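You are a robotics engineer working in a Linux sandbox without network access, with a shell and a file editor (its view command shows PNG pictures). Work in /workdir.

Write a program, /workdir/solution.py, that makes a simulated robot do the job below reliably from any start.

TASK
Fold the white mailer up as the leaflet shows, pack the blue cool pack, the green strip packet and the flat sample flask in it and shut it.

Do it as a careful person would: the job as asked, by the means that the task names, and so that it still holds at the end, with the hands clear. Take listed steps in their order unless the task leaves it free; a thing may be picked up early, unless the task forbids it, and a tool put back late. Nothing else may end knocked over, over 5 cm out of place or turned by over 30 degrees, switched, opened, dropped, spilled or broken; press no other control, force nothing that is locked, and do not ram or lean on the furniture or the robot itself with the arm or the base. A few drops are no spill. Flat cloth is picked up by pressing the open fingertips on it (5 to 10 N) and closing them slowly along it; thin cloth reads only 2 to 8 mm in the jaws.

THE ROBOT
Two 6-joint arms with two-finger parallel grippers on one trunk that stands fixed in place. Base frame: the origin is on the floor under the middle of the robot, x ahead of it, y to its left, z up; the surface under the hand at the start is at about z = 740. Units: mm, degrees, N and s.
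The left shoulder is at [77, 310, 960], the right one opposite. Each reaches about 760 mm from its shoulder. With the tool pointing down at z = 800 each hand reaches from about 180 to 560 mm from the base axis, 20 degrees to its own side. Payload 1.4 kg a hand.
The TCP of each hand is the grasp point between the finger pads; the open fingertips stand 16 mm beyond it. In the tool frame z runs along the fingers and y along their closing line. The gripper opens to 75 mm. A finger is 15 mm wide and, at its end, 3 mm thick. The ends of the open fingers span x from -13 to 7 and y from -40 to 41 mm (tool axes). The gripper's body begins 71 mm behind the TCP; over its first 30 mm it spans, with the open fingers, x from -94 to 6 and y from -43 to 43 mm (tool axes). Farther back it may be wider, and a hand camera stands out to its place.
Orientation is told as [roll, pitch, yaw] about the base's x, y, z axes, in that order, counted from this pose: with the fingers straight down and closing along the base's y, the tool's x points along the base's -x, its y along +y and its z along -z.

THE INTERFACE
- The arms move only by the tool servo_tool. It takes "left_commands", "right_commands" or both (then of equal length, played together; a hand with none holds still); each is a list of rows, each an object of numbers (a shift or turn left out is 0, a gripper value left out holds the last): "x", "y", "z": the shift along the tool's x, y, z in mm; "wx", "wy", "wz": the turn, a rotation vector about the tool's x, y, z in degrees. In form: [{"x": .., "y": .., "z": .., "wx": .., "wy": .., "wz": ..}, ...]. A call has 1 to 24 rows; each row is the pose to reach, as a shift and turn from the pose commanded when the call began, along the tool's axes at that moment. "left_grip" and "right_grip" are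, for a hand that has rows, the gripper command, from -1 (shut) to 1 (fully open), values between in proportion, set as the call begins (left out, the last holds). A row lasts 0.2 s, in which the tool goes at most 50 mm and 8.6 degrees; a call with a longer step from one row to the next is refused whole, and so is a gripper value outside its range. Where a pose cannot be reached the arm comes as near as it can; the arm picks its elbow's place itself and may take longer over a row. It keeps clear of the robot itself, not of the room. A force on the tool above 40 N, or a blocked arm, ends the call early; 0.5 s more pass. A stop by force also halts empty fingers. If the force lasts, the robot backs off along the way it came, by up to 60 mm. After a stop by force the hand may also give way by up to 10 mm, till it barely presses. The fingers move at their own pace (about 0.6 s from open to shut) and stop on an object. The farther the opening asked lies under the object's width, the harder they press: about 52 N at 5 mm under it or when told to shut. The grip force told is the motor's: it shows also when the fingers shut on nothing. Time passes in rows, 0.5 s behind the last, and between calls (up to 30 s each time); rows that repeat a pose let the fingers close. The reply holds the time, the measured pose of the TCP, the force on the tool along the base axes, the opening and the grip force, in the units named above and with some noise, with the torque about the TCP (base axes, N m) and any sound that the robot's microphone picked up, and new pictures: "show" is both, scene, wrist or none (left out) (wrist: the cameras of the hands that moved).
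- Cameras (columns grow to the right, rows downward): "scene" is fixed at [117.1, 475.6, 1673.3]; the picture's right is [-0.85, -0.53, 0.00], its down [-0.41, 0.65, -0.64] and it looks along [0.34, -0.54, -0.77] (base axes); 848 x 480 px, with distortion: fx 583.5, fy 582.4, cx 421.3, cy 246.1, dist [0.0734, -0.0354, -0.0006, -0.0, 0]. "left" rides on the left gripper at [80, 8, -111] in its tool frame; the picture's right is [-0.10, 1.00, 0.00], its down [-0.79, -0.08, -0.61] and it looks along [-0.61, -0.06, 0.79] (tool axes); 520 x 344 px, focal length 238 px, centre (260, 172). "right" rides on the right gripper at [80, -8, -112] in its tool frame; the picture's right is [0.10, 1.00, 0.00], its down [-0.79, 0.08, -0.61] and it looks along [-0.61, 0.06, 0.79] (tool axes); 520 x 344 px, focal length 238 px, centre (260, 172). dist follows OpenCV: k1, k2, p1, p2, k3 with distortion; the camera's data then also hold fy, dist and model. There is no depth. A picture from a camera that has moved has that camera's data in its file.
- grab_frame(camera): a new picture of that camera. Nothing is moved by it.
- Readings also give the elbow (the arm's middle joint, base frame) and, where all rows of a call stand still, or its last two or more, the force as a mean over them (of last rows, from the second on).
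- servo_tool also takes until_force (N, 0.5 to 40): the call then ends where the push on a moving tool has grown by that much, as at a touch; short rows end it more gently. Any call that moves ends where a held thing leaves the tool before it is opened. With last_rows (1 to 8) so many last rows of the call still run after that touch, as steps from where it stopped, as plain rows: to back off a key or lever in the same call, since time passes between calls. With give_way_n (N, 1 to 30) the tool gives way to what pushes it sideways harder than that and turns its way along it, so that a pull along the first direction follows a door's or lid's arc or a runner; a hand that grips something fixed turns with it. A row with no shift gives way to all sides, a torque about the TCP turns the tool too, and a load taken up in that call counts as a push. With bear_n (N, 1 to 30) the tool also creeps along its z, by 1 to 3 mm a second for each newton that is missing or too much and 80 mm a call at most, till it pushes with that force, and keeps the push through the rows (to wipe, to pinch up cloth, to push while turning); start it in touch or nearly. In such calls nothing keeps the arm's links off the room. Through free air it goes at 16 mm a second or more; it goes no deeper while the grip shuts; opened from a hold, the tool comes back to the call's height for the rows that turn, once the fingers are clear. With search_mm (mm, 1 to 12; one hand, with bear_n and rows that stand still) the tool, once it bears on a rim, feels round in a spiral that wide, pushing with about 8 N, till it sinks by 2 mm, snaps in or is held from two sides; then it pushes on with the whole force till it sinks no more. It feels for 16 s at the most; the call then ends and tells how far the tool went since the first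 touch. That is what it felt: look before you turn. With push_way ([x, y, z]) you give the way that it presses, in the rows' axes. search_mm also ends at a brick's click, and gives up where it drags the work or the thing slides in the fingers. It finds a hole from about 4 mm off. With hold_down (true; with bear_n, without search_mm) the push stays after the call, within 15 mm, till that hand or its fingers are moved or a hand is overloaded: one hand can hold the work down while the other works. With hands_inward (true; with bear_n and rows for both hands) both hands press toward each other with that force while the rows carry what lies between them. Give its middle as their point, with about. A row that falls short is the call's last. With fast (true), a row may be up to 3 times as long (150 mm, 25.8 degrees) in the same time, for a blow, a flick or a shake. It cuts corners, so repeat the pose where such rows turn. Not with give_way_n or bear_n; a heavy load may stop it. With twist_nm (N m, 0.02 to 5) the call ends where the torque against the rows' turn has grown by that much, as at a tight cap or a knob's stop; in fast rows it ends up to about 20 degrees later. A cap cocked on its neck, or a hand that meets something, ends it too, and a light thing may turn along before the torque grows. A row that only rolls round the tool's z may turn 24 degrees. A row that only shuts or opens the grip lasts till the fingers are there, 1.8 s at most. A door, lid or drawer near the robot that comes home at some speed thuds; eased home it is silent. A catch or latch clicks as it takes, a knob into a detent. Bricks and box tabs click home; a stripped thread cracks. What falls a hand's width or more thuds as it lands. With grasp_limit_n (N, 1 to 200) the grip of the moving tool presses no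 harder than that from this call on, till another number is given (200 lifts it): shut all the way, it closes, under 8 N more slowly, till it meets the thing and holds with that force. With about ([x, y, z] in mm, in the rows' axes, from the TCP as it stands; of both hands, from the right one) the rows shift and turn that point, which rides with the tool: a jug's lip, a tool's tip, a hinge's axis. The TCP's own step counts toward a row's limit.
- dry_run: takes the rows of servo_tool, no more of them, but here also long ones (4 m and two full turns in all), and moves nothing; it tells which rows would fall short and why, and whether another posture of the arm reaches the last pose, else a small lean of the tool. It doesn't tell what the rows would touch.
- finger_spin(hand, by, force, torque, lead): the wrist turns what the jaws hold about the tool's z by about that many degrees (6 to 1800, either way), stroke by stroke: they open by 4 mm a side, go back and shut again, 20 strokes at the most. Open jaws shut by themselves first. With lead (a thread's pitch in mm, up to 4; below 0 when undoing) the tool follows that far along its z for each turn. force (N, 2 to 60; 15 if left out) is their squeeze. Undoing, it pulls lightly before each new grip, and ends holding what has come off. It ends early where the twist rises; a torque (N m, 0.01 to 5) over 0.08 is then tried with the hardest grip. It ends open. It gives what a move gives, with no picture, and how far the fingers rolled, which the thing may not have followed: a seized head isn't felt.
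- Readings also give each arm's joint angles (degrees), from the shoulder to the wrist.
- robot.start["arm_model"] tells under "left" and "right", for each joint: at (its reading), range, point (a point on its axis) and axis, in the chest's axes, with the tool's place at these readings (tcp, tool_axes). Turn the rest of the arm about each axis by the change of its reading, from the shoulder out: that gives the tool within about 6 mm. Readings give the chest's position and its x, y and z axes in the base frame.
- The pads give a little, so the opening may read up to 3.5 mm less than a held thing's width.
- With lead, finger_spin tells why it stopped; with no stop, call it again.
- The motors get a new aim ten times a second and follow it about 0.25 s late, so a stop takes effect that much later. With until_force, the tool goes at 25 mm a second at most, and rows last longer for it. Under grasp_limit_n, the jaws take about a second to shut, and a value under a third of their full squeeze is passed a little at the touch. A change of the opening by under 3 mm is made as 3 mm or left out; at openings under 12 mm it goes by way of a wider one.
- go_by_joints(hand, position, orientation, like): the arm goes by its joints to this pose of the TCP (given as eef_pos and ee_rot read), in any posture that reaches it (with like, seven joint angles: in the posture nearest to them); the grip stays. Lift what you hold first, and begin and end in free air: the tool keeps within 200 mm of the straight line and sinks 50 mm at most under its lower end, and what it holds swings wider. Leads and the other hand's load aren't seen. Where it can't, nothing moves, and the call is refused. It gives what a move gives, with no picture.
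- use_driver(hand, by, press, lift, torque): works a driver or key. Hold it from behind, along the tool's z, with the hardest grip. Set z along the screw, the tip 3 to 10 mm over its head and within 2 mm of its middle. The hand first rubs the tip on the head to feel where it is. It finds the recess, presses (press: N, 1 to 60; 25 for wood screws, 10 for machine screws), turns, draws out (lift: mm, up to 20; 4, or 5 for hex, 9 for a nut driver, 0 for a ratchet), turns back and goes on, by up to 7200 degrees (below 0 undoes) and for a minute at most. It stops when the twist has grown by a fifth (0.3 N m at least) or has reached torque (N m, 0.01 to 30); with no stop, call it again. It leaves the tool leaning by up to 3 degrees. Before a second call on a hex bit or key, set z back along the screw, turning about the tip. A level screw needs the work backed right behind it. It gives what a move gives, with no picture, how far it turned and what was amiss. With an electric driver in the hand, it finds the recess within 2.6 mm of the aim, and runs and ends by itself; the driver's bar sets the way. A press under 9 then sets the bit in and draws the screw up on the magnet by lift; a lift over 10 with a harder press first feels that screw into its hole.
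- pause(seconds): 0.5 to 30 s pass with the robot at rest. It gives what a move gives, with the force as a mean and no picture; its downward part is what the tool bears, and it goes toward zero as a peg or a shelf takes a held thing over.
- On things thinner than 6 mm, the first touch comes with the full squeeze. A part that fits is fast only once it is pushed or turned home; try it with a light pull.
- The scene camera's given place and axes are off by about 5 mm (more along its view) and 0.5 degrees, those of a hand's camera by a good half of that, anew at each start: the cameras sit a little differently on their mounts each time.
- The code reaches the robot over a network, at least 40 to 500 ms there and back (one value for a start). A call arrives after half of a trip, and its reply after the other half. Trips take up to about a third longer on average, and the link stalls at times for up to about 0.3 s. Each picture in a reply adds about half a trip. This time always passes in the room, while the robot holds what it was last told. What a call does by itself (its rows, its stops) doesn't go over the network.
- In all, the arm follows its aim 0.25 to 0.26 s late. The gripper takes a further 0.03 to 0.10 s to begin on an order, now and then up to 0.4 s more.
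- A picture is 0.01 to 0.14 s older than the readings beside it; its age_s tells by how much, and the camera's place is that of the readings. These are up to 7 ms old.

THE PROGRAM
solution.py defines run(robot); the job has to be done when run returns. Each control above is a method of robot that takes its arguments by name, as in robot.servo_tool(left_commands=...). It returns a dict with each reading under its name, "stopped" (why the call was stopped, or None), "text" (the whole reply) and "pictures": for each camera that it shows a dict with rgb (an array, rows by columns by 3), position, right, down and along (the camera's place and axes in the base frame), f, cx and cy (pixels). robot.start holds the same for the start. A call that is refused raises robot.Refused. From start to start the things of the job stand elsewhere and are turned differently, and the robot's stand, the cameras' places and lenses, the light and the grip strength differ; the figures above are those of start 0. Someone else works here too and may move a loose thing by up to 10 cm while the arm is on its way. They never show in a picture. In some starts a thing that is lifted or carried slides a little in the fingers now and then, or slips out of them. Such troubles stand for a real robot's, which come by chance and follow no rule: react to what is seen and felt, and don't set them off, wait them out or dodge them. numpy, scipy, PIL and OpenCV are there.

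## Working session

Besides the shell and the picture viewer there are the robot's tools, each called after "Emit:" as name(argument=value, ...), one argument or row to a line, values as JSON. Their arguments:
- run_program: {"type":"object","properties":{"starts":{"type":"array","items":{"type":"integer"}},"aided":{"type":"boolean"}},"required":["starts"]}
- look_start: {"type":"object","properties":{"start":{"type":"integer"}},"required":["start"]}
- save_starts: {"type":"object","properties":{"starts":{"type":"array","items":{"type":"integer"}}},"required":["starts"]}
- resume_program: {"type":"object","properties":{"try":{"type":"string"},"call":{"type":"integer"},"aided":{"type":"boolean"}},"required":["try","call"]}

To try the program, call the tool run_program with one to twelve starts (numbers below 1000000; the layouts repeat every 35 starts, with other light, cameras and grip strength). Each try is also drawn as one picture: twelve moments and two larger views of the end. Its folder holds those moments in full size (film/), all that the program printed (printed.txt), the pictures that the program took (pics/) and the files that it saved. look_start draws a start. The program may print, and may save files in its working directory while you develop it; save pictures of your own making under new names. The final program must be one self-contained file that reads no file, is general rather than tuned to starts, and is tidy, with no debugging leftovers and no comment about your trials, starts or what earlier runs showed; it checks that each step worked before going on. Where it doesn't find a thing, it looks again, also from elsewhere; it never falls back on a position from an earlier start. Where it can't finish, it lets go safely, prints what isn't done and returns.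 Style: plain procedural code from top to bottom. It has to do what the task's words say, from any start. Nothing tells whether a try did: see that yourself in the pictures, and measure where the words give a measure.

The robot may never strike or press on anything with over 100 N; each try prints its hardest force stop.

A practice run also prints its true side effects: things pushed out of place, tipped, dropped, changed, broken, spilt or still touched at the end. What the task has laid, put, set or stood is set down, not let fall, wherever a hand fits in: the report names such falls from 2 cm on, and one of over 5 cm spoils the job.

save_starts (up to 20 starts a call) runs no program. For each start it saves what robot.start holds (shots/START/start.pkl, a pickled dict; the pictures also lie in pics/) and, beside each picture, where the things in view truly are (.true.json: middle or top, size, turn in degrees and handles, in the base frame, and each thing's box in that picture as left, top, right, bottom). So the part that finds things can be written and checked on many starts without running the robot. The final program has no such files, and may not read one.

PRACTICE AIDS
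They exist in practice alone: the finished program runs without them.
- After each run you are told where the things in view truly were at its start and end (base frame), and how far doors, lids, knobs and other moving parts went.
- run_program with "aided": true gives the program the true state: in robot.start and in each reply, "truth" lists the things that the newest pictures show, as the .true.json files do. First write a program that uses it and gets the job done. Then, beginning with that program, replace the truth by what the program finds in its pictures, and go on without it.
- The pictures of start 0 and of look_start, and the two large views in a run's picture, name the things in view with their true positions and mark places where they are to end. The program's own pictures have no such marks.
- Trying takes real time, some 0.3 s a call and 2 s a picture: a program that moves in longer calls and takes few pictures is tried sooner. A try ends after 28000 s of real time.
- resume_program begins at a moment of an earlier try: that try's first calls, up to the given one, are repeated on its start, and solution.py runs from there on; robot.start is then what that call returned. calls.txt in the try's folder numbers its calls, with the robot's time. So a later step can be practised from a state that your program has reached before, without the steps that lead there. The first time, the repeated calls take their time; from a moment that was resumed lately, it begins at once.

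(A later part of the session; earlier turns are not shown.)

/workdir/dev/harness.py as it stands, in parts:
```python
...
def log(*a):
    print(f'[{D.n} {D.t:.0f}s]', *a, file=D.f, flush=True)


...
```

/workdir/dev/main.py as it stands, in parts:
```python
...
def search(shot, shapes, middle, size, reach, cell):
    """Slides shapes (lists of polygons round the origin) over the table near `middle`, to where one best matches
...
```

Emit:
run_program(
  starts=[35,62,38,54,42,61],
  aided=true,
)

```text
start 35: the program ran to its end; ended at 682 s after 427 calls; force stops 0; side effects: none; picture: runs/058_start35/film.png
truly, at the start (base frame, mm): white mailer middle [420.0, -94.0, 741.0], turned -112.0 degrees; blue cool pack middle [429.0, 237.0, 748.0], turned 178.0 degrees; white mailer inside top [424.0, -95.0, 743.0], turned -112.0 degrees; green strip packet middle [625.0, 145.0, 748.0], turned 70.0 degrees; flat sample flask middle [694.0, -312.0, 750.0], turned -169.0 degrees; white mailer left front ear middle [387.0, 48.0, 741.0], turned to -0.0 degrees (shut 90.0, open 0.0); white mailer left inner wall middle [495.0, 91.0, 741.0], turned to 0.0 degrees (shut 90.0, open 0.0); white mailer left wall top middle [482.0, 59.0, 741.0], turned to 0.0 degrees (shut 90.0, open 0.0); white mailer left outer wall middle [469.0, 27.0, 741.0], turned to -0.0 degrees (shut 90.0, open 0.0); white mailer right front ear middle [298.0, -172.0, 741.0], turned to -0.0 degrees (shut 90.0, open 0.0); white mailer right outer wall middle [371.0, -214.0, 741.0], turned to -0.0 degrees (shut 90.0, open 0.0); white mailer right wall top middle [358.0, -247.0, 741.0], turned to 0.0 degrees (shut 90.0, open 0.0); white mailer front wall middle [341.0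, -62.0, 741.0], turned to 0.0 degrees (shut 90.0, open 0.0); white mailer right inner wall middle [346.0, -278.0, 741.0], turned to 0.0 degrees (shut 90.0, open 0.0); white mailer right back ear middle [454.0, -235.0, 741.0], turned to 0.0 degrees (shut 90.0, open 0.0); white mailer left back ear middle [542.0, -15.0, 741.0], turned to 0.0 degrees (shut 90.0, open 0.0)
truly, at the end (base frame, mm): white mailer middle [572.0, 51.0, 741.0], turned -86.0 degrees; blue cool pack middle [554.0, 51.0, 751.0], turned 94.0 degrees; green strip packet middle [554.0, 53.0, 768.0], turned -86.0 degrees; flat sample flask middle [561.0, 37.0, 787.0], turned -86.0 degrees; white mailer tuck flap middle [533.0, 49.0, 899.0], turned to -11.4 degrees (shut 90.0, open 0.0); white mailer left lid wing middle [566.0, 136.0, 824.0], turned to 95.2 degrees (shut 90.0, open 0.0); white mailer left wall top middle [566.0, 146.0, 804.0], turned to 94.6 degrees (shut 90.0, open 0.0); white mailer lid middle [587.0, 52.0, 840.0], turned to 46.0 degrees (shut 90.0, open 0.0); white mailer right lid wing middle [576.0, -34.0, 823.0], turned to 94.3 degrees (shut 90.0, open 0.0); white mailer front wall middle [518.0, 48.0, 773.0], turned to 89.5 degrees (shut 90.0, open 0.0); white mailer right wall top middle [578.0, -44.0, 805.0], turned to 85.3 degrees (shut 90.0, open 0.0); white mailer left outer wall middle [566.0, 149.0, 773.0], turned to 89.6 degrees (shut 90.0, open 0.0); white mailer left inner wall middle [567.0, 142.0, 773.0], turned to 84.8 degrees (shut 90.0, open 0.0); white mailer right outer wall middle [578.0, -47.0, 773.0], turned to 89.6 degrees (shut 90.0, open 0.0); white mailer right inner wall middle [578.0, -40.0, 774.0], turned to 94.0 degrees (shut 90.0, open 0.0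); white mailer back wall middle [626.0, 54.0, 773.0], turned to 91.0 degrees (shut 90.0, open 0.0)
truly, parts that move: white mailer left front ear turns from 90 (shut) to 0 (open) degrees: -0 at the start, -18.8 to 172 on the way, 89.5 at the end; white mailer left inner wall turns from 90 (shut) to 0 (open) degrees: 0 at the start, 0 to 110.4 on the way, 84.8 at the end; white mailer left wall top turns from 90 (shut) to 0 (open) degrees: 0 at the start, -0.2 to 98 on the way, 94.6 at the end; white mailer left outer wall turns from 90 (shut) to 0 (open) degrees: -0 at the start, -0 to 90.7 on the way, 89.6 at the end; white mailer right front ear turns from 90 (shut) to 0 (open) degrees: -0 at the start, -18.8 to 172 on the way, 89.5 at the end; white mailer right outer wall turns from 90 (shut) to 0 (open) degrees: -0 at the start, -0 to 90.4 on the way, 89.6 at the end; white mailer right wall top turns from 90 (shut) to 0 (open) degrees: 0 at the start, -0.1 to 98 on the way, 85.3 at the end; white mailer front wall turns from 90 (shut) to 0 (open) degrees: 0 at the start, 0 to 144.7 on the way, 89.5 at the end

start 62: the program ran to its end; ended at 311 s after 196 calls; force stops 0; side effects: none; picture: runs/058_start62/film.png
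truly, at the start (base frame, mm): white mailer middle [361.0, 37.0, 741.0], turned -91.0 degrees; blue cool pack middle [421.0, 439.0, 748.0], turned 39.0 degrees; white mailer inside top [365.0, 37.0, 743.0], turned -91.0 degrees; green strip packet middle [592.0, 240.0, 748.0], turned -155.0 degrees; flat sample flask middle [461.0, -242.0, 750.0], turned 96.0 degrees; white mailer right front ear middle [275.0, -80.0, 741.0], turned to -0.0 degrees (shut 90.0, open 0.0); white mailer front wall middle [276.0, 38.0, 741.0], turned to 0.0 degrees (shut 90.0, open 0.0); white mailer right outer wall middle [359.0, -93.0, 741.0], turned to -0.0 degrees (shut 90.0, open 0.0); white mailer right wall top middle [359.0, -128.0, 741.0], turned to 0.0 degrees (shut 90.0, open 0.0); white mailer right inner wall middle [358.0, -162.0, 741.0], turned to 0.0 degrees (shut 90.0, open 0.0); white mailer left inner wall middle [364.0, 236.0, 741.0], turned to 0.0 degrees (shut 90.0, open 0.0); white mailer left wall top middle [363.0, 202.0, 741.0], turned to 0.0 degrees (shut 90.0, open 0.0); white mailer left outer wall middle [363.0, 167.0, 741.0], turned to -0.0 degrees (shut 90.0, open 0.0); white mailer left front ear middle [278.0, 157.0, 741.0], turned to -0.0 degrees (shut 90.0, open 0.0); white mailer right back ear middle [443.0, -83.0, 741.0], turned to 0.0 degrees (shut 90.0, open 0.0); white mailer back wall middle [447.0, 36.0, 741.0], turned to -0.0 degrees (shut 90.0, open 0.0)
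truly, at the end (base frame, mm): white mailer middle [422.0, -4.0, 742.0], turned -42.0 degrees; blue cool pack middle [440.0, 395.0, 748.0], turned -3.0 degrees; white mailer inside top [424.0, -1.0, 743.0], turned -42.0 degrees; green strip packet middle [551.0, 396.0, 748.0], turned 177.0 degrees; flat sample flask middle [401.0, -418.0, 750.0], turned 177.0 degrees; white mailer right front ear middle [470.0, -127.0, 771.0], turned to -9.3 degrees (shut 90.0, open 0.0); white mailer front wall middle [385.0, -45.0, 773.0], turned to 87.2 degrees (shut 90.0, open 0.0); white mailer left back ear middle [389.0, 138.0, 742.0], turned to 0.1 degrees (shut 90.0, open 0.0); white mailer left lid wing middle [453.0, 196.0, 742.0], turned to 0.0 degrees (shut 90.0, open 0.0); white mailer left outer wall middle [325.0, 83.0, 742.0], turned to 0.1 degrees (shut 90.0, open 0.0); white mailer left front ear middle [294.0, 31.0, 771.0], turned to -9.3 degrees (shut 90.0, open 0.0); white mailer left wall top middle [299.0, 106.0, 742.0], turned to 0.0 degrees (shut 90.0, open 0.0); white mailer back wall middle [479.0, 60.0, 742.0], turned to -0.0 degrees (shut 90.0, open 0.0); white mailer left inner wall middle [273.0, 129.0, 742.0], turned to 0.0 degrees (shut 90.0, open 0.0); white mailer lid middle [535.0, 123.0, 741.0], turned to 0.0 degrees (shut 90.0, open 0.0); white mailer right outer wall middle [519.0, -90.0, 742.0], turned to 0.1 degrees (shut 90.0, open 0.0)
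truly, parts that move: white mailer right front ear turns from 90 (shut) to 0 (open) degrees: -0 at the start, -21.8 to 0.1 on the way, -9.3 at the end; white mailer front wall turns from 90 (shut) to 0 (open) degrees: 0 at the start, 0 to 145.8 on the way, 87.2 at the end; white mailer right outer wall turns from 90 (shut) to 0 (open) degrees: -0 at the start, -0 to 0.9 on the way, 0.1 at the end; white mailer right wall top turns from 90 (shut) to 0 (open) degrees: 0 at the start, 0 to 0.2 on the way, 0.2 at the end; white mailer right inner wall turns from 90 (shut) to 0 (open) degrees: 0 at the start, 0 to 0 on the way, 0 at the end; white mailer left inner wall turns from 90 (shut) to 0 (open) degrees: 0 at the start, 0 to 0.1 on the way, 0 at the end; white mailer left wall top turns from 90 (shut) to 0 (open) degrees: 0 at the start, -0.1 to 0 on the way, 0 at the end; white mailer left outer wall turns from 90 (shut) to 0 (open) degrees: -0 at the start, -0 to 0.9 on the way, 0.1 at the end
Could not crease the front wall: the front wall does not stay up
Could not crease the front wall: the front wall does not stay up
Could not crease the front wall: the front wall does not stay up

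start 38: the program ran to its end; ended at 263 s after 175 calls; force stops 0; side effects: none; picture: runs/058_start38/film.png
truly, at the start (base frame, mm): white mailer middle [294.0, 7.0, 741.0], turned -129.0 degrees; blue cool pack middle [237.0, 263.0, 748.0], turned 132.0 degrees; white mailer inside top [297.0, 4.0, 743.0], turned -129.0 degrees; green strip packet middle [366.0, 312.0, 748.0], turned 23.0 degrees; flat sample flask middle [329.0, -313.0, 750.0], turned -64.0 degrees; white mailer right outer wall middle [212.0, -94.0, 741.0], turned to -0.0 degrees (shut 90.0, open 0.0); white mailer right back ear middle [284.0, -138.0, 741.0], turned to 0.0 degrees (shut 90.0, open 0.0); white mailer back wall middle [360.0, -47.0, 741.0], turned to -0.0 degrees (shut 90.0, open 0.0); white mailer right wall top middle [190.0, -121.0, 741.0], turned to 0.0 degrees (shut 90.0, open 0.0); white mailer right front ear middle [153.0, -32.0, 741.0], turned to -0.0 degrees (shut 90.0, open 0.0); white mailer front wall middle [227.0, 61.0, 741.0], turned to 0.0 degrees (shut 90.0, open 0.0); white mailer left front ear middle [303.0, 152.0, 741.0], turned to -0.0 degrees (shut 90.0, open 0.0); white mailer left inner wall middle [419.0, 161.0, 741.0], turned to 0.0 degrees (shut 90.0, open 0.0); white mailer right inner wall middle [168.0, -148.0, 741.0], turned to 0.0 degrees (shut 90.0, open 0.0); white mailer left wall top middle [398.0, 135.0, 741.0], turned to 0.0 degrees (shut 90.0, open 0.0); white mailer right lid wing middle [356.0, -186.0, 741.0], turned to 0.0 degrees (shut 90.0, open 0.0)
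truly, at the end (base frame, mm): white mailer middle [375.0, -9.0, 742.0], turned -22.0 degrees; blue cool pack middle [443.0, 414.0, 748.0], turned -178.0 degrees; white mailer inside top [377.0, -6.0, 743.0], turned -22.0 degrees; green strip packet middle [322.0, 411.0, 748.0], turned 2.0 degrees; flat sample flask middle [439.0, -407.0, 750.0], turned 4.0 degrees; white mailer front wall middle [355.0, -61.0, 773.0], turned to 87.4 degrees (shut 90.0, open 0.0); white mailer right front ear middle [463.0, -109.0, 771.0], turned to -10.0 degrees (shut 90.0, open 0.0); white mailer left lid wing middle [337.0, 189.0, 742.0], turned to 0.2 degrees (shut 90.0, open 0.0); white mailer left back ear middle [297.0, 113.0, 742.0], turned to 0.3 degrees (shut 90.0, open 0.0); white mailer lid middle [439.0, 148.0, 742.0], turned to 0.0 degrees (shut 90.0, open 0.0); white mailer back wall middle [407.0, 70.0, 742.0], turned to -0.0 degrees (shut 90.0, open 0.0); white mailer left front ear middle [243.0, -20.0, 771.0], turned to -9.9 degrees (shut 90.0, open 0.0); white mailer tuck flap middle [469.0, 222.0, 742.0], turned to 0.0 degrees (shut 90.0, open 0.0); white mailer left outer wall middle [255.0, 39.0, 742.0], turned to 0.3 degrees (shut 90.0, open 0.0); white mailer right outer wall middle [496.0, -58.0, 742.0], turned to 0.0 degrees (shut 90.0, open 0.0); white mailer left wall top middle [222.0, 52.0, 742.0], turned to -0.1 degrees (shut 90.0, open 0.0)
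truly, parts that move: white mailer right outer wall turns from 90 (shut) to 0 (open) degrees: -0 at the start, -0 to 1 on the way, 0 at the end; white mailer right back ear turns from 90 (shut) to 0 (open) degrees: 0 at the start, 0 to 0.2 on the way, 0.2 at the end; white mailer back wall turns from 90 (shut) to 0 (open) degrees: -0 at the start, -0 to 5.3 on the way, -0 at the end; white mailer right wall top turns from 90 (shut) to 0 (open) degrees: 0 at the start, -0.2 to 0 on the way, -0.1 at the end; white mailer right front ear turns from 90 (shut) to 0 (open) degrees: -0 at the start, -22.9 to -0 on the way, -10 at the end; white mailer front wall turns from 90 (shut) to 0 (open) degrees: 0 at the start, 0 to 146.2 on the way, 87.4 at the end; white mailer left front ear turns from 90 (shut) to 0 (open) degrees: -0 at the start, -22.9 to -0 on the way, -9.9 at the end; white mailer left inner wall turns from 90 (shut) to 0 (open) degrees: 0 at the start, 0 to 0.1 on the way, 0.1 at the end
Could not crease the front wall: the front wall does not stay up
Could not crease the front wall: the front wall does not stay up
Could not crease the front wall: the front wall does not stay up

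start 54: the program ran to its end; ended at 694 s after 474 calls; force stops 0; side effects: none; picture: runs/058_start54/film.png
truly, at the start (base frame, mm): white mailer middle [521.0, 0.0, 741.0], turned 52.0 degrees; blue cool pack middle [504.0, 442.0, 748.0], turned -2.0 degrees; white mailer inside top [518.0, 2.0, 743.0], turned 52.0 degrees; green strip packet middle [706.0, 364.0, 748.0], turned -98.0 degrees; flat sample flask middle [468.0, -361.0, 750.0], turned -88.0 degrees; white mailer left back ear middle [381.0, -42.0, 741.0], turned to 0.0 degrees (shut 90.0, open 0.0); white mailer left inner wall middle [398.0, -157.0, 741.0], turned to 0.0 degrees (shut 90.0, open 0.0); white mailer left wall top middle [419.0, -130.0, 741.0], turned to 0.0 degrees (shut 90.0, open 0.0); white mailer left lid wing middle [319.0, 18.0, 741.0], turned to 0.0 degrees (shut 90.0, open 0.0); white mailer left outer wall middle [441.0, -103.0, 741.0], turned to -0.0 degrees (shut 90.0, open 0.0); white mailer tuck flap middle [324.0, 154.0, 741.0], turned to -0.0 degrees (shut 90.0, open 0.0); white mailer left front ear middle [514.0, -146.0, 741.0], turned to -0.0 degrees (shut 90.0, open 0.0); white mailer back wall middle [454.0, 53.0, 741.0], turned to -0.0 degrees (shut 90.0, open 0.0); white mailer lid middle [388.0, 104.0, 741.0], turned to -0.0 degrees (shut 90.0, open 0.0); white mailer right lid wing middle [456.0, 191.0, 741.0], turned to 0.0 degrees (shut 90.0, open 0.0); white mailer front wall middle [588.0, -53.0, 741.0], turned to 0.0 degrees (shut 90.0, open 0.0)
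truly, at the end (base frame, mm): white mailer right wall top middle [392.0, -114.0, 805.0], turned to 84.8 degrees (shut 90.0, open 0.0); white mailer left wall top middle [437.0, 71.0, 805.0], turned to 85.1 degrees (shut 90.0, open 0.0); white mailer right lid wing middle [396.0, -105.0, 779.0], turned to 95.4 degrees (shut 90.0, open 0.0); white mailer right outer wall middle [392.0, -118.0, 773.0], turned to 89.6 degrees (shut 90.0, open 0.0); white mailer right inner wall middle [393.0, -111.0, 774.0], turned to 94.5 degrees (shut 90.0, open 0.0); white mailer left lid wing middle [435.0, 61.0, 779.0], turned to 95.0 degrees (shut 90.0, open 0.0); white mailer left outer wall middle [437.0, 74.0, 773.0], turned to 89.6 degrees (shut 90.0, open 0.0); white mailer left inner wall middle [436.0, 67.0, 774.0], turned to 94.2 degrees (shut 90.0, open 0.0); white mailer lid middle [415.0, -22.0, 802.0], turned to 91.4 degrees (shut 90.0, open 0.0); white mailer front wall middle [362.0, -9.0, 773.0], turned to 89.2 degrees (shut 90.0, open 0.0); white mailer tuck flap middle [365.0, -10.0, 772.0], turned to 88.2 degrees (shut 90.0, open 0.0); white mailer back wall middle [466.0, -34.0, 773.0], turned to 91.2 degrees (shut 90.0, open 0.0)
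truly, parts that move: white mailer left back ear turns from 90 (shut) to 0 (open) degrees: 0 at the start, -6.7 to 171.2 on the way, 89.5 at the end; white mailer left inner wall turns from 90 (shut) to 0 (open) degrees: 0 at the start, -3 to 110.4 on the way, 94.2 at the end; white mailer left wall top turns from 90 (shut) to 0 (open) degrees: 0 at the start, -2.5 to 90.7 on the way, 85.1 at the end; white mailer left lid wing turns from 90 (shut) to 0 (open) degrees: 0 at the start, 0 to 172 on the way, 95 at the end; white mailer left outer wall turns from 90 (shut) to 0 (open) degrees: -0 at the start, -0.3 to 92.4 on the way, 89.6 at the end; white mailer tuck flap turns from 90 (shut) to 0 (open) degrees: -0 at the start, -3.6 to 123.5 on the way, 88.2 at the end; white mailer left front ear turns from 90 (shut) to 0 (open) degrees: -0 at the start, -19.3 to 172 on the way, 89.5 at the end; white mailer back wall turns from 90 (shut) to 0 (open) degrees: -0 at the start, -0.2 to 139.2 on the way, 91.2 at the end
Could not roll the left side wall: the side wall's tabs did not click home

start 42: the program ran to its end; ended at 649 s after 356 calls; force stops 1, the hardest at 47 N; side effects: none; picture: runs/058_start42/film.png
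truly, at the start (base frame, mm): white mailer middle [515.0, -50.0, 741.0], turned 97.0 degrees; blue cool pack middle [448.0, 238.0, 748.0], turned 82.0 degrees; white mailer inside top [511.0, -51.0, 743.0], turned 97.0 degrees; green strip packet middle [761.0, 259.0, 748.0], turned -21.0 degrees; flat sample flask middle [605.0, -370.0, 750.0], turned -60.0 degrees; white mailer tuck flap middle [268.0, -82.0, 741.0], turned to -0.0 degrees (shut 90.0, open 0.0); white mailer lid middle [347.0, -72.0, 741.0], turned to -0.0 degrees (shut 90.0, open 0.0); white mailer left lid wing middle [361.0, -181.0, 741.0], turned to 0.0 degrees (shut 90.0, open 0.0); white mailer back wall middle [430.0, -61.0, 741.0], turned to -0.0 degrees (shut 90.0, open 0.0); white mailer left back ear middle [447.0, -179.0, 741.0], turned to 0.0 degrees (shut 90.0, open 0.0); white mailer right lid wing middle [333.0, 38.0, 741.0], turned to 0.0 degrees (shut 90.0, open 0.0); white mailer right back ear middle [417.0, 57.0, 741.0], turned to 0.0 degrees (shut 90.0, open 0.0); white mailer left outer wall middle [532.0, -179.0, 741.0], turned to -0.0 degrees (shut 90.0, open 0.0); white mailer left wall top middle [536.0, -214.0, 741.0], turned to 0.0 degrees (shut 90.0, open 0.0); white mailer left inner wall middle [541.0, -248.0, 741.0], turned to 0.0 degrees (shut 90.0, open 0.0); white mailer right inner wall middle [490.0, 147.0, 741.0], turned to 0.0 degrees (shut 90.0, open 0.0)
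truly, at the end (base frame, mm): white mailer middle [408.0, -7.0, 741.0], turned -92.0 degrees; blue cool pack middle [424.0, 405.0, 748.0], turned 2.0 degrees; white mailer inside top [412.0, -7.0, 743.0], turned -92.0 degrees; green strip packet middle [548.0, 411.0, 748.0], turned 0.0 degrees; flat sample flask middle [435.0, -410.0, 750.0], turned 1.0 degrees; white mailer right lid wing middle [473.0, -120.0, 856.0], turned to 0.0 degrees (shut 90.0, open 0.0); white mailer left lid wing middle [482.0, 101.0, 856.0], turned to -1.4 degrees (shut 90.0, open 0.0); white mailer tuck flap middle [487.0, -10.0, 936.0], turned to -0.4 degrees (shut 90.0, open 0.0); white mailer left inner wall middle [414.0, 148.0, 785.0], turned to 92.3 degrees (shut 90.0, open 0.0); white mailer lid middle [477.0, -9.0, 856.0], turned to 1.5 degrees (shut 90.0, open 0.0); white mailer left front ear middle [380.0, 95.0, 773.0], turned to 77.4 degrees (shut 90.0, open 0.0); white mailer right front ear middle [373.0, -100.0, 773.0], turned to 90.9 degrees (shut 90.0, open 0.0); white mailer right back ear middle [440.0, -99.0, 775.0], turned to 100.5 degrees (shut 90.0, open 0.0); white mailer left back ear middle [447.0, 82.0, 775.0], turned to 100.9 degrees (shut 90.0, open 0.0); white mailer left wall top middle [415.0, 157.0, 755.0], turned to 8.8 degrees (shut 90.0, open 0.0); white mailer left outer wall middle [413.0, 123.0, 748.0], turned to 11.4 degrees (shut 90.0, open 0.0)
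truly, parts that move: white mailer tuck flap turns from 90 (shut) to 0 (open) degrees: -0 at the start, -1.5 to 2.3 on the way, -0.4 at the end; white mailer lid turns from 90 (shut) to 0 (open) degrees: -0 at the start, -1.4 to 13.6 on the way, 1.5 at the end; white mailer left lid wing turns from 90 (shut) to 0 (open) degrees: 0 at the start, -3.2 to 1.5 on the way, -1.4 at the end; white mailer back wall turns from 90 (shut) to 0 (open) degrees: -0 at the start, -0.2 to 139.5 on the way, 81.7 at the end; white mailer left back ear turns from 90 (shut) to 0 (open) degrees: 0 at the start, -6.9 to 171.4 on the way, 100.9 at the end; white mailer right lid wing turns from 90 (shut) to 0 (open) degrees: 0 at the start, 0 to 0 on the way, 0 at the end; white mailer right back ear turns from 90 (shut) to 0 (open) degrees: 0 at the start, -1 to 171.1 on the way, 100.5 at the end; white mailer left outer wall turns from 90 (shut) to 0 (open) degrees: -0 at the start, -0 to 80.2 on the way, 11.4 at the end
Could not roll the left side wall: the side wall's tabs did not click home
Could not roll the left side wall: stopped in row 4 (left hand): the force on the tool passed its limit at 47 N (the readings are from after the stop); the commanded pose is now the measured one
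Could not roll the left side wall: the side wall's tabs did not click home

start 61: the program ran to its end; ended at 329 s after 191 calls; force stops 0; side effects: none; picture: runs/058_start61/film.png
truly, at the start (base frame, mm): white mailer middle [311.0, -5.0, 741.0], turned 144.0 degrees; blue cool pack middle [285.0, 477.0, 748.0], turned 79.0 degrees; white mailer inside top [309.0, -8.0, 743.0], turned 144.0 degrees; green strip packet middle [481.0, 416.0, 748.0], turned -172.0 degrees; flat sample flask middle [396.0, -304.0, 750.0], turned -10.0 degrees; white mailer back wall middle [261.0, -74.0, 741.0], turned to -0.0 degrees (shut 90.0, open 0.0); white mailer lid middle [212.0, -142.0, 741.0], turned to -0.0 degrees (shut 90.0, open 0.0); white mailer right back ear middle [166.0, -3.0, 741.0], turned to 0.0 degrees (shut 90.0, open 0.0); white mailer right front ear middle [265.0, 133.0, 741.0], turned to -0.0 degrees (shut 90.0, open 0.0); white mailer left back ear middle [358.0, -143.0, 741.0], turned to 0.0 degrees (shut 90.0, open 0.0); white mailer right outer wall middle [206.0, 71.0, 741.0], turned to -0.0 degrees (shut 90.0, open 0.0); white mailer right lid wing middle [122.0, -77.0, 741.0], turned to 0.0 degrees (shut 90.0, open 0.0); white mailer front wall middle [362.0, 64.0, 741.0], turned to 0.0 degrees (shut 90.0, open 0.0); white mailer left outer wall middle [416.0, -82.0, 741.0], turned to -0.0 degrees (shut 90.0, open 0.0); white mailer left lid wing middle [301.0, -207.0, 741.0], turned to 0.0 degrees (shut 90.0, open 0.0); white mailer right wall top middle [178.0, 92.0, 741.0], turned to -0.0 degrees (shut 90.0, open 0.0)
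truly, at the end (base frame, mm): white mailer middle [418.0, -5.0, 742.0], turned -41.0 degrees; blue cool pack middle [362.0, 410.0, 748.0], turned -1.0 degrees; white mailer inside top [421.0, -2.0, 743.0], turned -41.0 degrees; green strip packet middle [483.0, 409.0, 748.0], turned 178.0 degrees; flat sample flask middle [434.0, -411.0, 750.0], turned 0.0 degrees; white mailer right front ear middle [468.0, -128.0, 771.0], turned to -9.3 degrees (shut 90.0, open 0.0); white mailer front wall middle [382.0, -47.0, 773.0], turned to 87.1 degrees (shut 90.0, open 0.0); white mailer left back ear middle [384.0, 136.0, 742.0], turned to 0.1 degrees (shut 90.0, open 0.0); white mailer left lid wing middle [447.0, 195.0, 742.0], turned to 0.1 degrees (shut 90.0, open 0.0); white mailer left outer wall middle [320.0, 81.0, 742.0], turned to 0.1 degrees (shut 90.0, open 0.0); white mailer left front ear middle [290.0, 28.0, 771.0], turned to -9.3 degrees (shut 90.0, open 0.0); white mailer left wall top middle [294.0, 103.0, 742.0], turned to -0.0 degrees (shut 90.0, open 0.0); white mailer left inner wall middle [268.0, 126.0, 742.0], turned to 0.0 degrees (shut 90.0, open 0.0); white mailer back wall middle [474.0, 59.0, 742.0], turned to -0.0 degrees (shut 90.0, open 0.0); white mailer right outer wall middle [516.0, -91.0, 742.0], turned to 0.3 degrees (shut 90.0, open 0.0); white mailer right wall top middle [542.0, -114.0, 742.0], turned to -0.1 degrees (shut 90.0, open 0.0)
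truly, parts that move: white mailer back wall turns from 90 (shut) to 0 (open) degrees: -0 at the start, -0 to 6.1 on the way, -0 at the end; white mailer lid turns from 90 (shut) to 0 (open) degrees: -0 at the start, -0 to -0 on the way, 0 at the end; white mailer right back ear turns from 90 (shut) to 0 (open) degrees: 0 at the start, 0 to 0.3 on the way, 0.3 at the end; white mailer right front ear turns from 90 (shut) to 0 (open) degrees: -0 at the start, -21.8 to 0.1 on the way, -9.3 at the end; white mailer left back ear turns from 90 (shut) to 0 (open) degrees: 0 at the start, 0 to 0.1 on the way, 0.1 at the end; white mailer right outer wall turns from 90 (shut) to 0 (open) degrees: -0 at the start, -0.1 to 1 on the way, 0.3 at the end; white mailer right lid wing turns from 90 (shut) to 0 (open) degrees: 0 at the start, 0 to 0.2 on the way, 0 at the end; white mailer front wall turns from 90 (shut) to 0 (open) degrees: 0 at the start, 0 to 145.9 on the way, 87.1 at the end
Could not crease the front wall: the front wall does not stay up
Could not crease the front wall: the front wall does not stay up
Could not crease the front wall: the front wall does not stay up
```

```bash
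cd /workdir/dev; cat > sm.py <<'EOF'
# summary of a run: failures and last step per start
import sys,glob,re
for d in sorted(glob.glob(f'/workdir/runs/{sys.argv[1]}_*')):
    L=open(d+'/log.txt').read().split('\n'); print('==',d.split('/')[-1])
    steps=[l for l in L if ' STEP ' in l]; k=-1
    for l in L:
        m=re.search(r'STEP (\d+)',l)
        if m: k=int(m.group(1))
        if 'FAILED' in l or 'MATCH' in l: print(f'  s{k+1}',re.sub(r'<run_path>.Failed: | \(the readings.*?(?= box|$)| box.*','',l)[:120])
    if steps: print('  last',re.sub(r' [lr](fe|be|O)=\d+','',steps[-1])[:170])
EOF
python sm.py 058
```

```text
== 058_start35
  s17 [316 467s] MATCH 16 [390.7   0.  -63.7  -1. ] 0.86
  s17 [325 486s] MATCH 16 [390.5   2.2 -65.3   0.4] 0.84
  s18 [329 489s] MATCH 16 [392.4   2.9 -63.3   0.3] 0.84
  s18 [338 508s] MATCH 16 [393.5   2.6 -62.9   0. ] 0.83
  s20 [356 535s] MATCH 16 [389.2   2.5 -66.    0.6] 0.82
  s21 [379 567s] MATCH 16 [386.    1.  -87.9   1.5] 0.87
  s23 [402 600s] MATCH 61 [477.9   1.8 -89.7  79.3  92. ] 0.83
  s23 [419 641s] MATCH 61 [494.6  34.1 -79.2  86.7  91.6] 0.85
  s24 [426 666s] MATCH 61 [563.5  45.  -87.5  85.5  91.2] 0.85
  last [427 666s] STEP 24 press the lid shut ok real 1997s box 572 51 -86 F=90 B=91 Lid=46 Tk=-11 lT=95 lI=85 lW=95 rT=85 rI=94 rW=94
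== 058_start38
  s7 [129 182s] FAILED the front wall does not stay up
  s7 [148 219s] FAILED the front wall does not stay up
  s7 [167 255s] FAILED the front wall does not stay up
  last [175 263s] STEP 7 crease the front wall GAVE UP real 653s box 375 -9 -22 F=87 lfe=-10 rfe=-10
== 058_start42
  s14 [276 514s] FAILED the side wall's tabs did not click home
  s14 [310 569s] FAILED stopped in row 4 (left hand): the force on the tool passed its limit at 47 N
  s14 [324 590s] MATCH 16 [408.9   0.5 -88.3  88.8  91.1   1.2] 0.79
  s14 [348 637s] FAILED the side wall's tabs did not click home
  last [356 648s] STEP 14 roll the left side wall GAVE UP real 1934s box 408 -7 -92 F=87 B=82 lT=9 lI=92
== 058_start54
  s14 [270 395s] FAILED the side wall's tabs did not click home
  s17 [351 501s] MATCH 16 [426.3   2.6 -64.9  -0.8] 0.80
  s17 [360 518s] MATCH 16 [427.8  -1.  -65.8   1.3] 0.80
  s18 [364 522s] MATCH 16 [427.8  -3.2 -65.3   1.2] 0.78
  s18 [373 540s] MATCH 16 [428.9  -3.4 -64.6   1.2] 0.81
  s20 [391 566s] MATCH 16 [426.5  -2.1 -66.1   0.8] 0.78
  s20 [396 573s] MATCH 16 [424.6   4.2 -90.3   0.8] 0.86
  s21 [409 594s] MATCH 16 [426.3   6.5 -91.    4.2] 0.84
  s21 [414 600s] MATCH 16 [415.6   2.5 -88.3  -2.1] 0.83
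  s23 [437 634s] MATCH 61 [438.5  -1.6 -90.3   7.9  41.3] 0.83
  last [474 692s] STEP 24 press the lid shut ok real 2158s box 415 -22 -103 F=89 B=91 Lid=91 Tk=88 lT=85 lI=94 lW=95 rT=85 rI=94 rW=95
== 058_start61
  s7 [145 237s] FAILED the front wall does not stay up
  s7 [164 278s] FAILED the front wall does not stay up
  s7 [183 319s] FAILED the front wall does not stay up
  last [191 329s] STEP 7 crease the front wall GAVE UP real 815s box 418 -5 -41 F=87 lfe=-9 rfe=-9
== 058_start62
  s7 [150 227s] FAILED the front wall does not stay up
  s7 [169 265s] FAILED the front wall does not stay up
  s7 [188 302s] FAILED the front wall does not stay up
  last [196 310s] STEP 7 crease the front wall GAVE UP real 751s box 422 -4 -42 F=87 lfe=-9 rfe=-9
```

```bash
cd /workdir; wc -l dev/main.py; ls dev | head -80
```

```text
1469 dev/main.py
__pycache__
blank.py
build.py
calib.py
cam.py
common.py
dry.py
ed.py
ex.py
fit.py
ft.py
g15.py
geo.py
harness.py
harness_old.py
lg.py
lib.py
main.py
main_054.py
main_old.py
maps.py
mo.py
mont.py
off.py
old
sm.py
srch.py
t1.py
tr.py
xa.py
xb.py
z.png
z2.png
```

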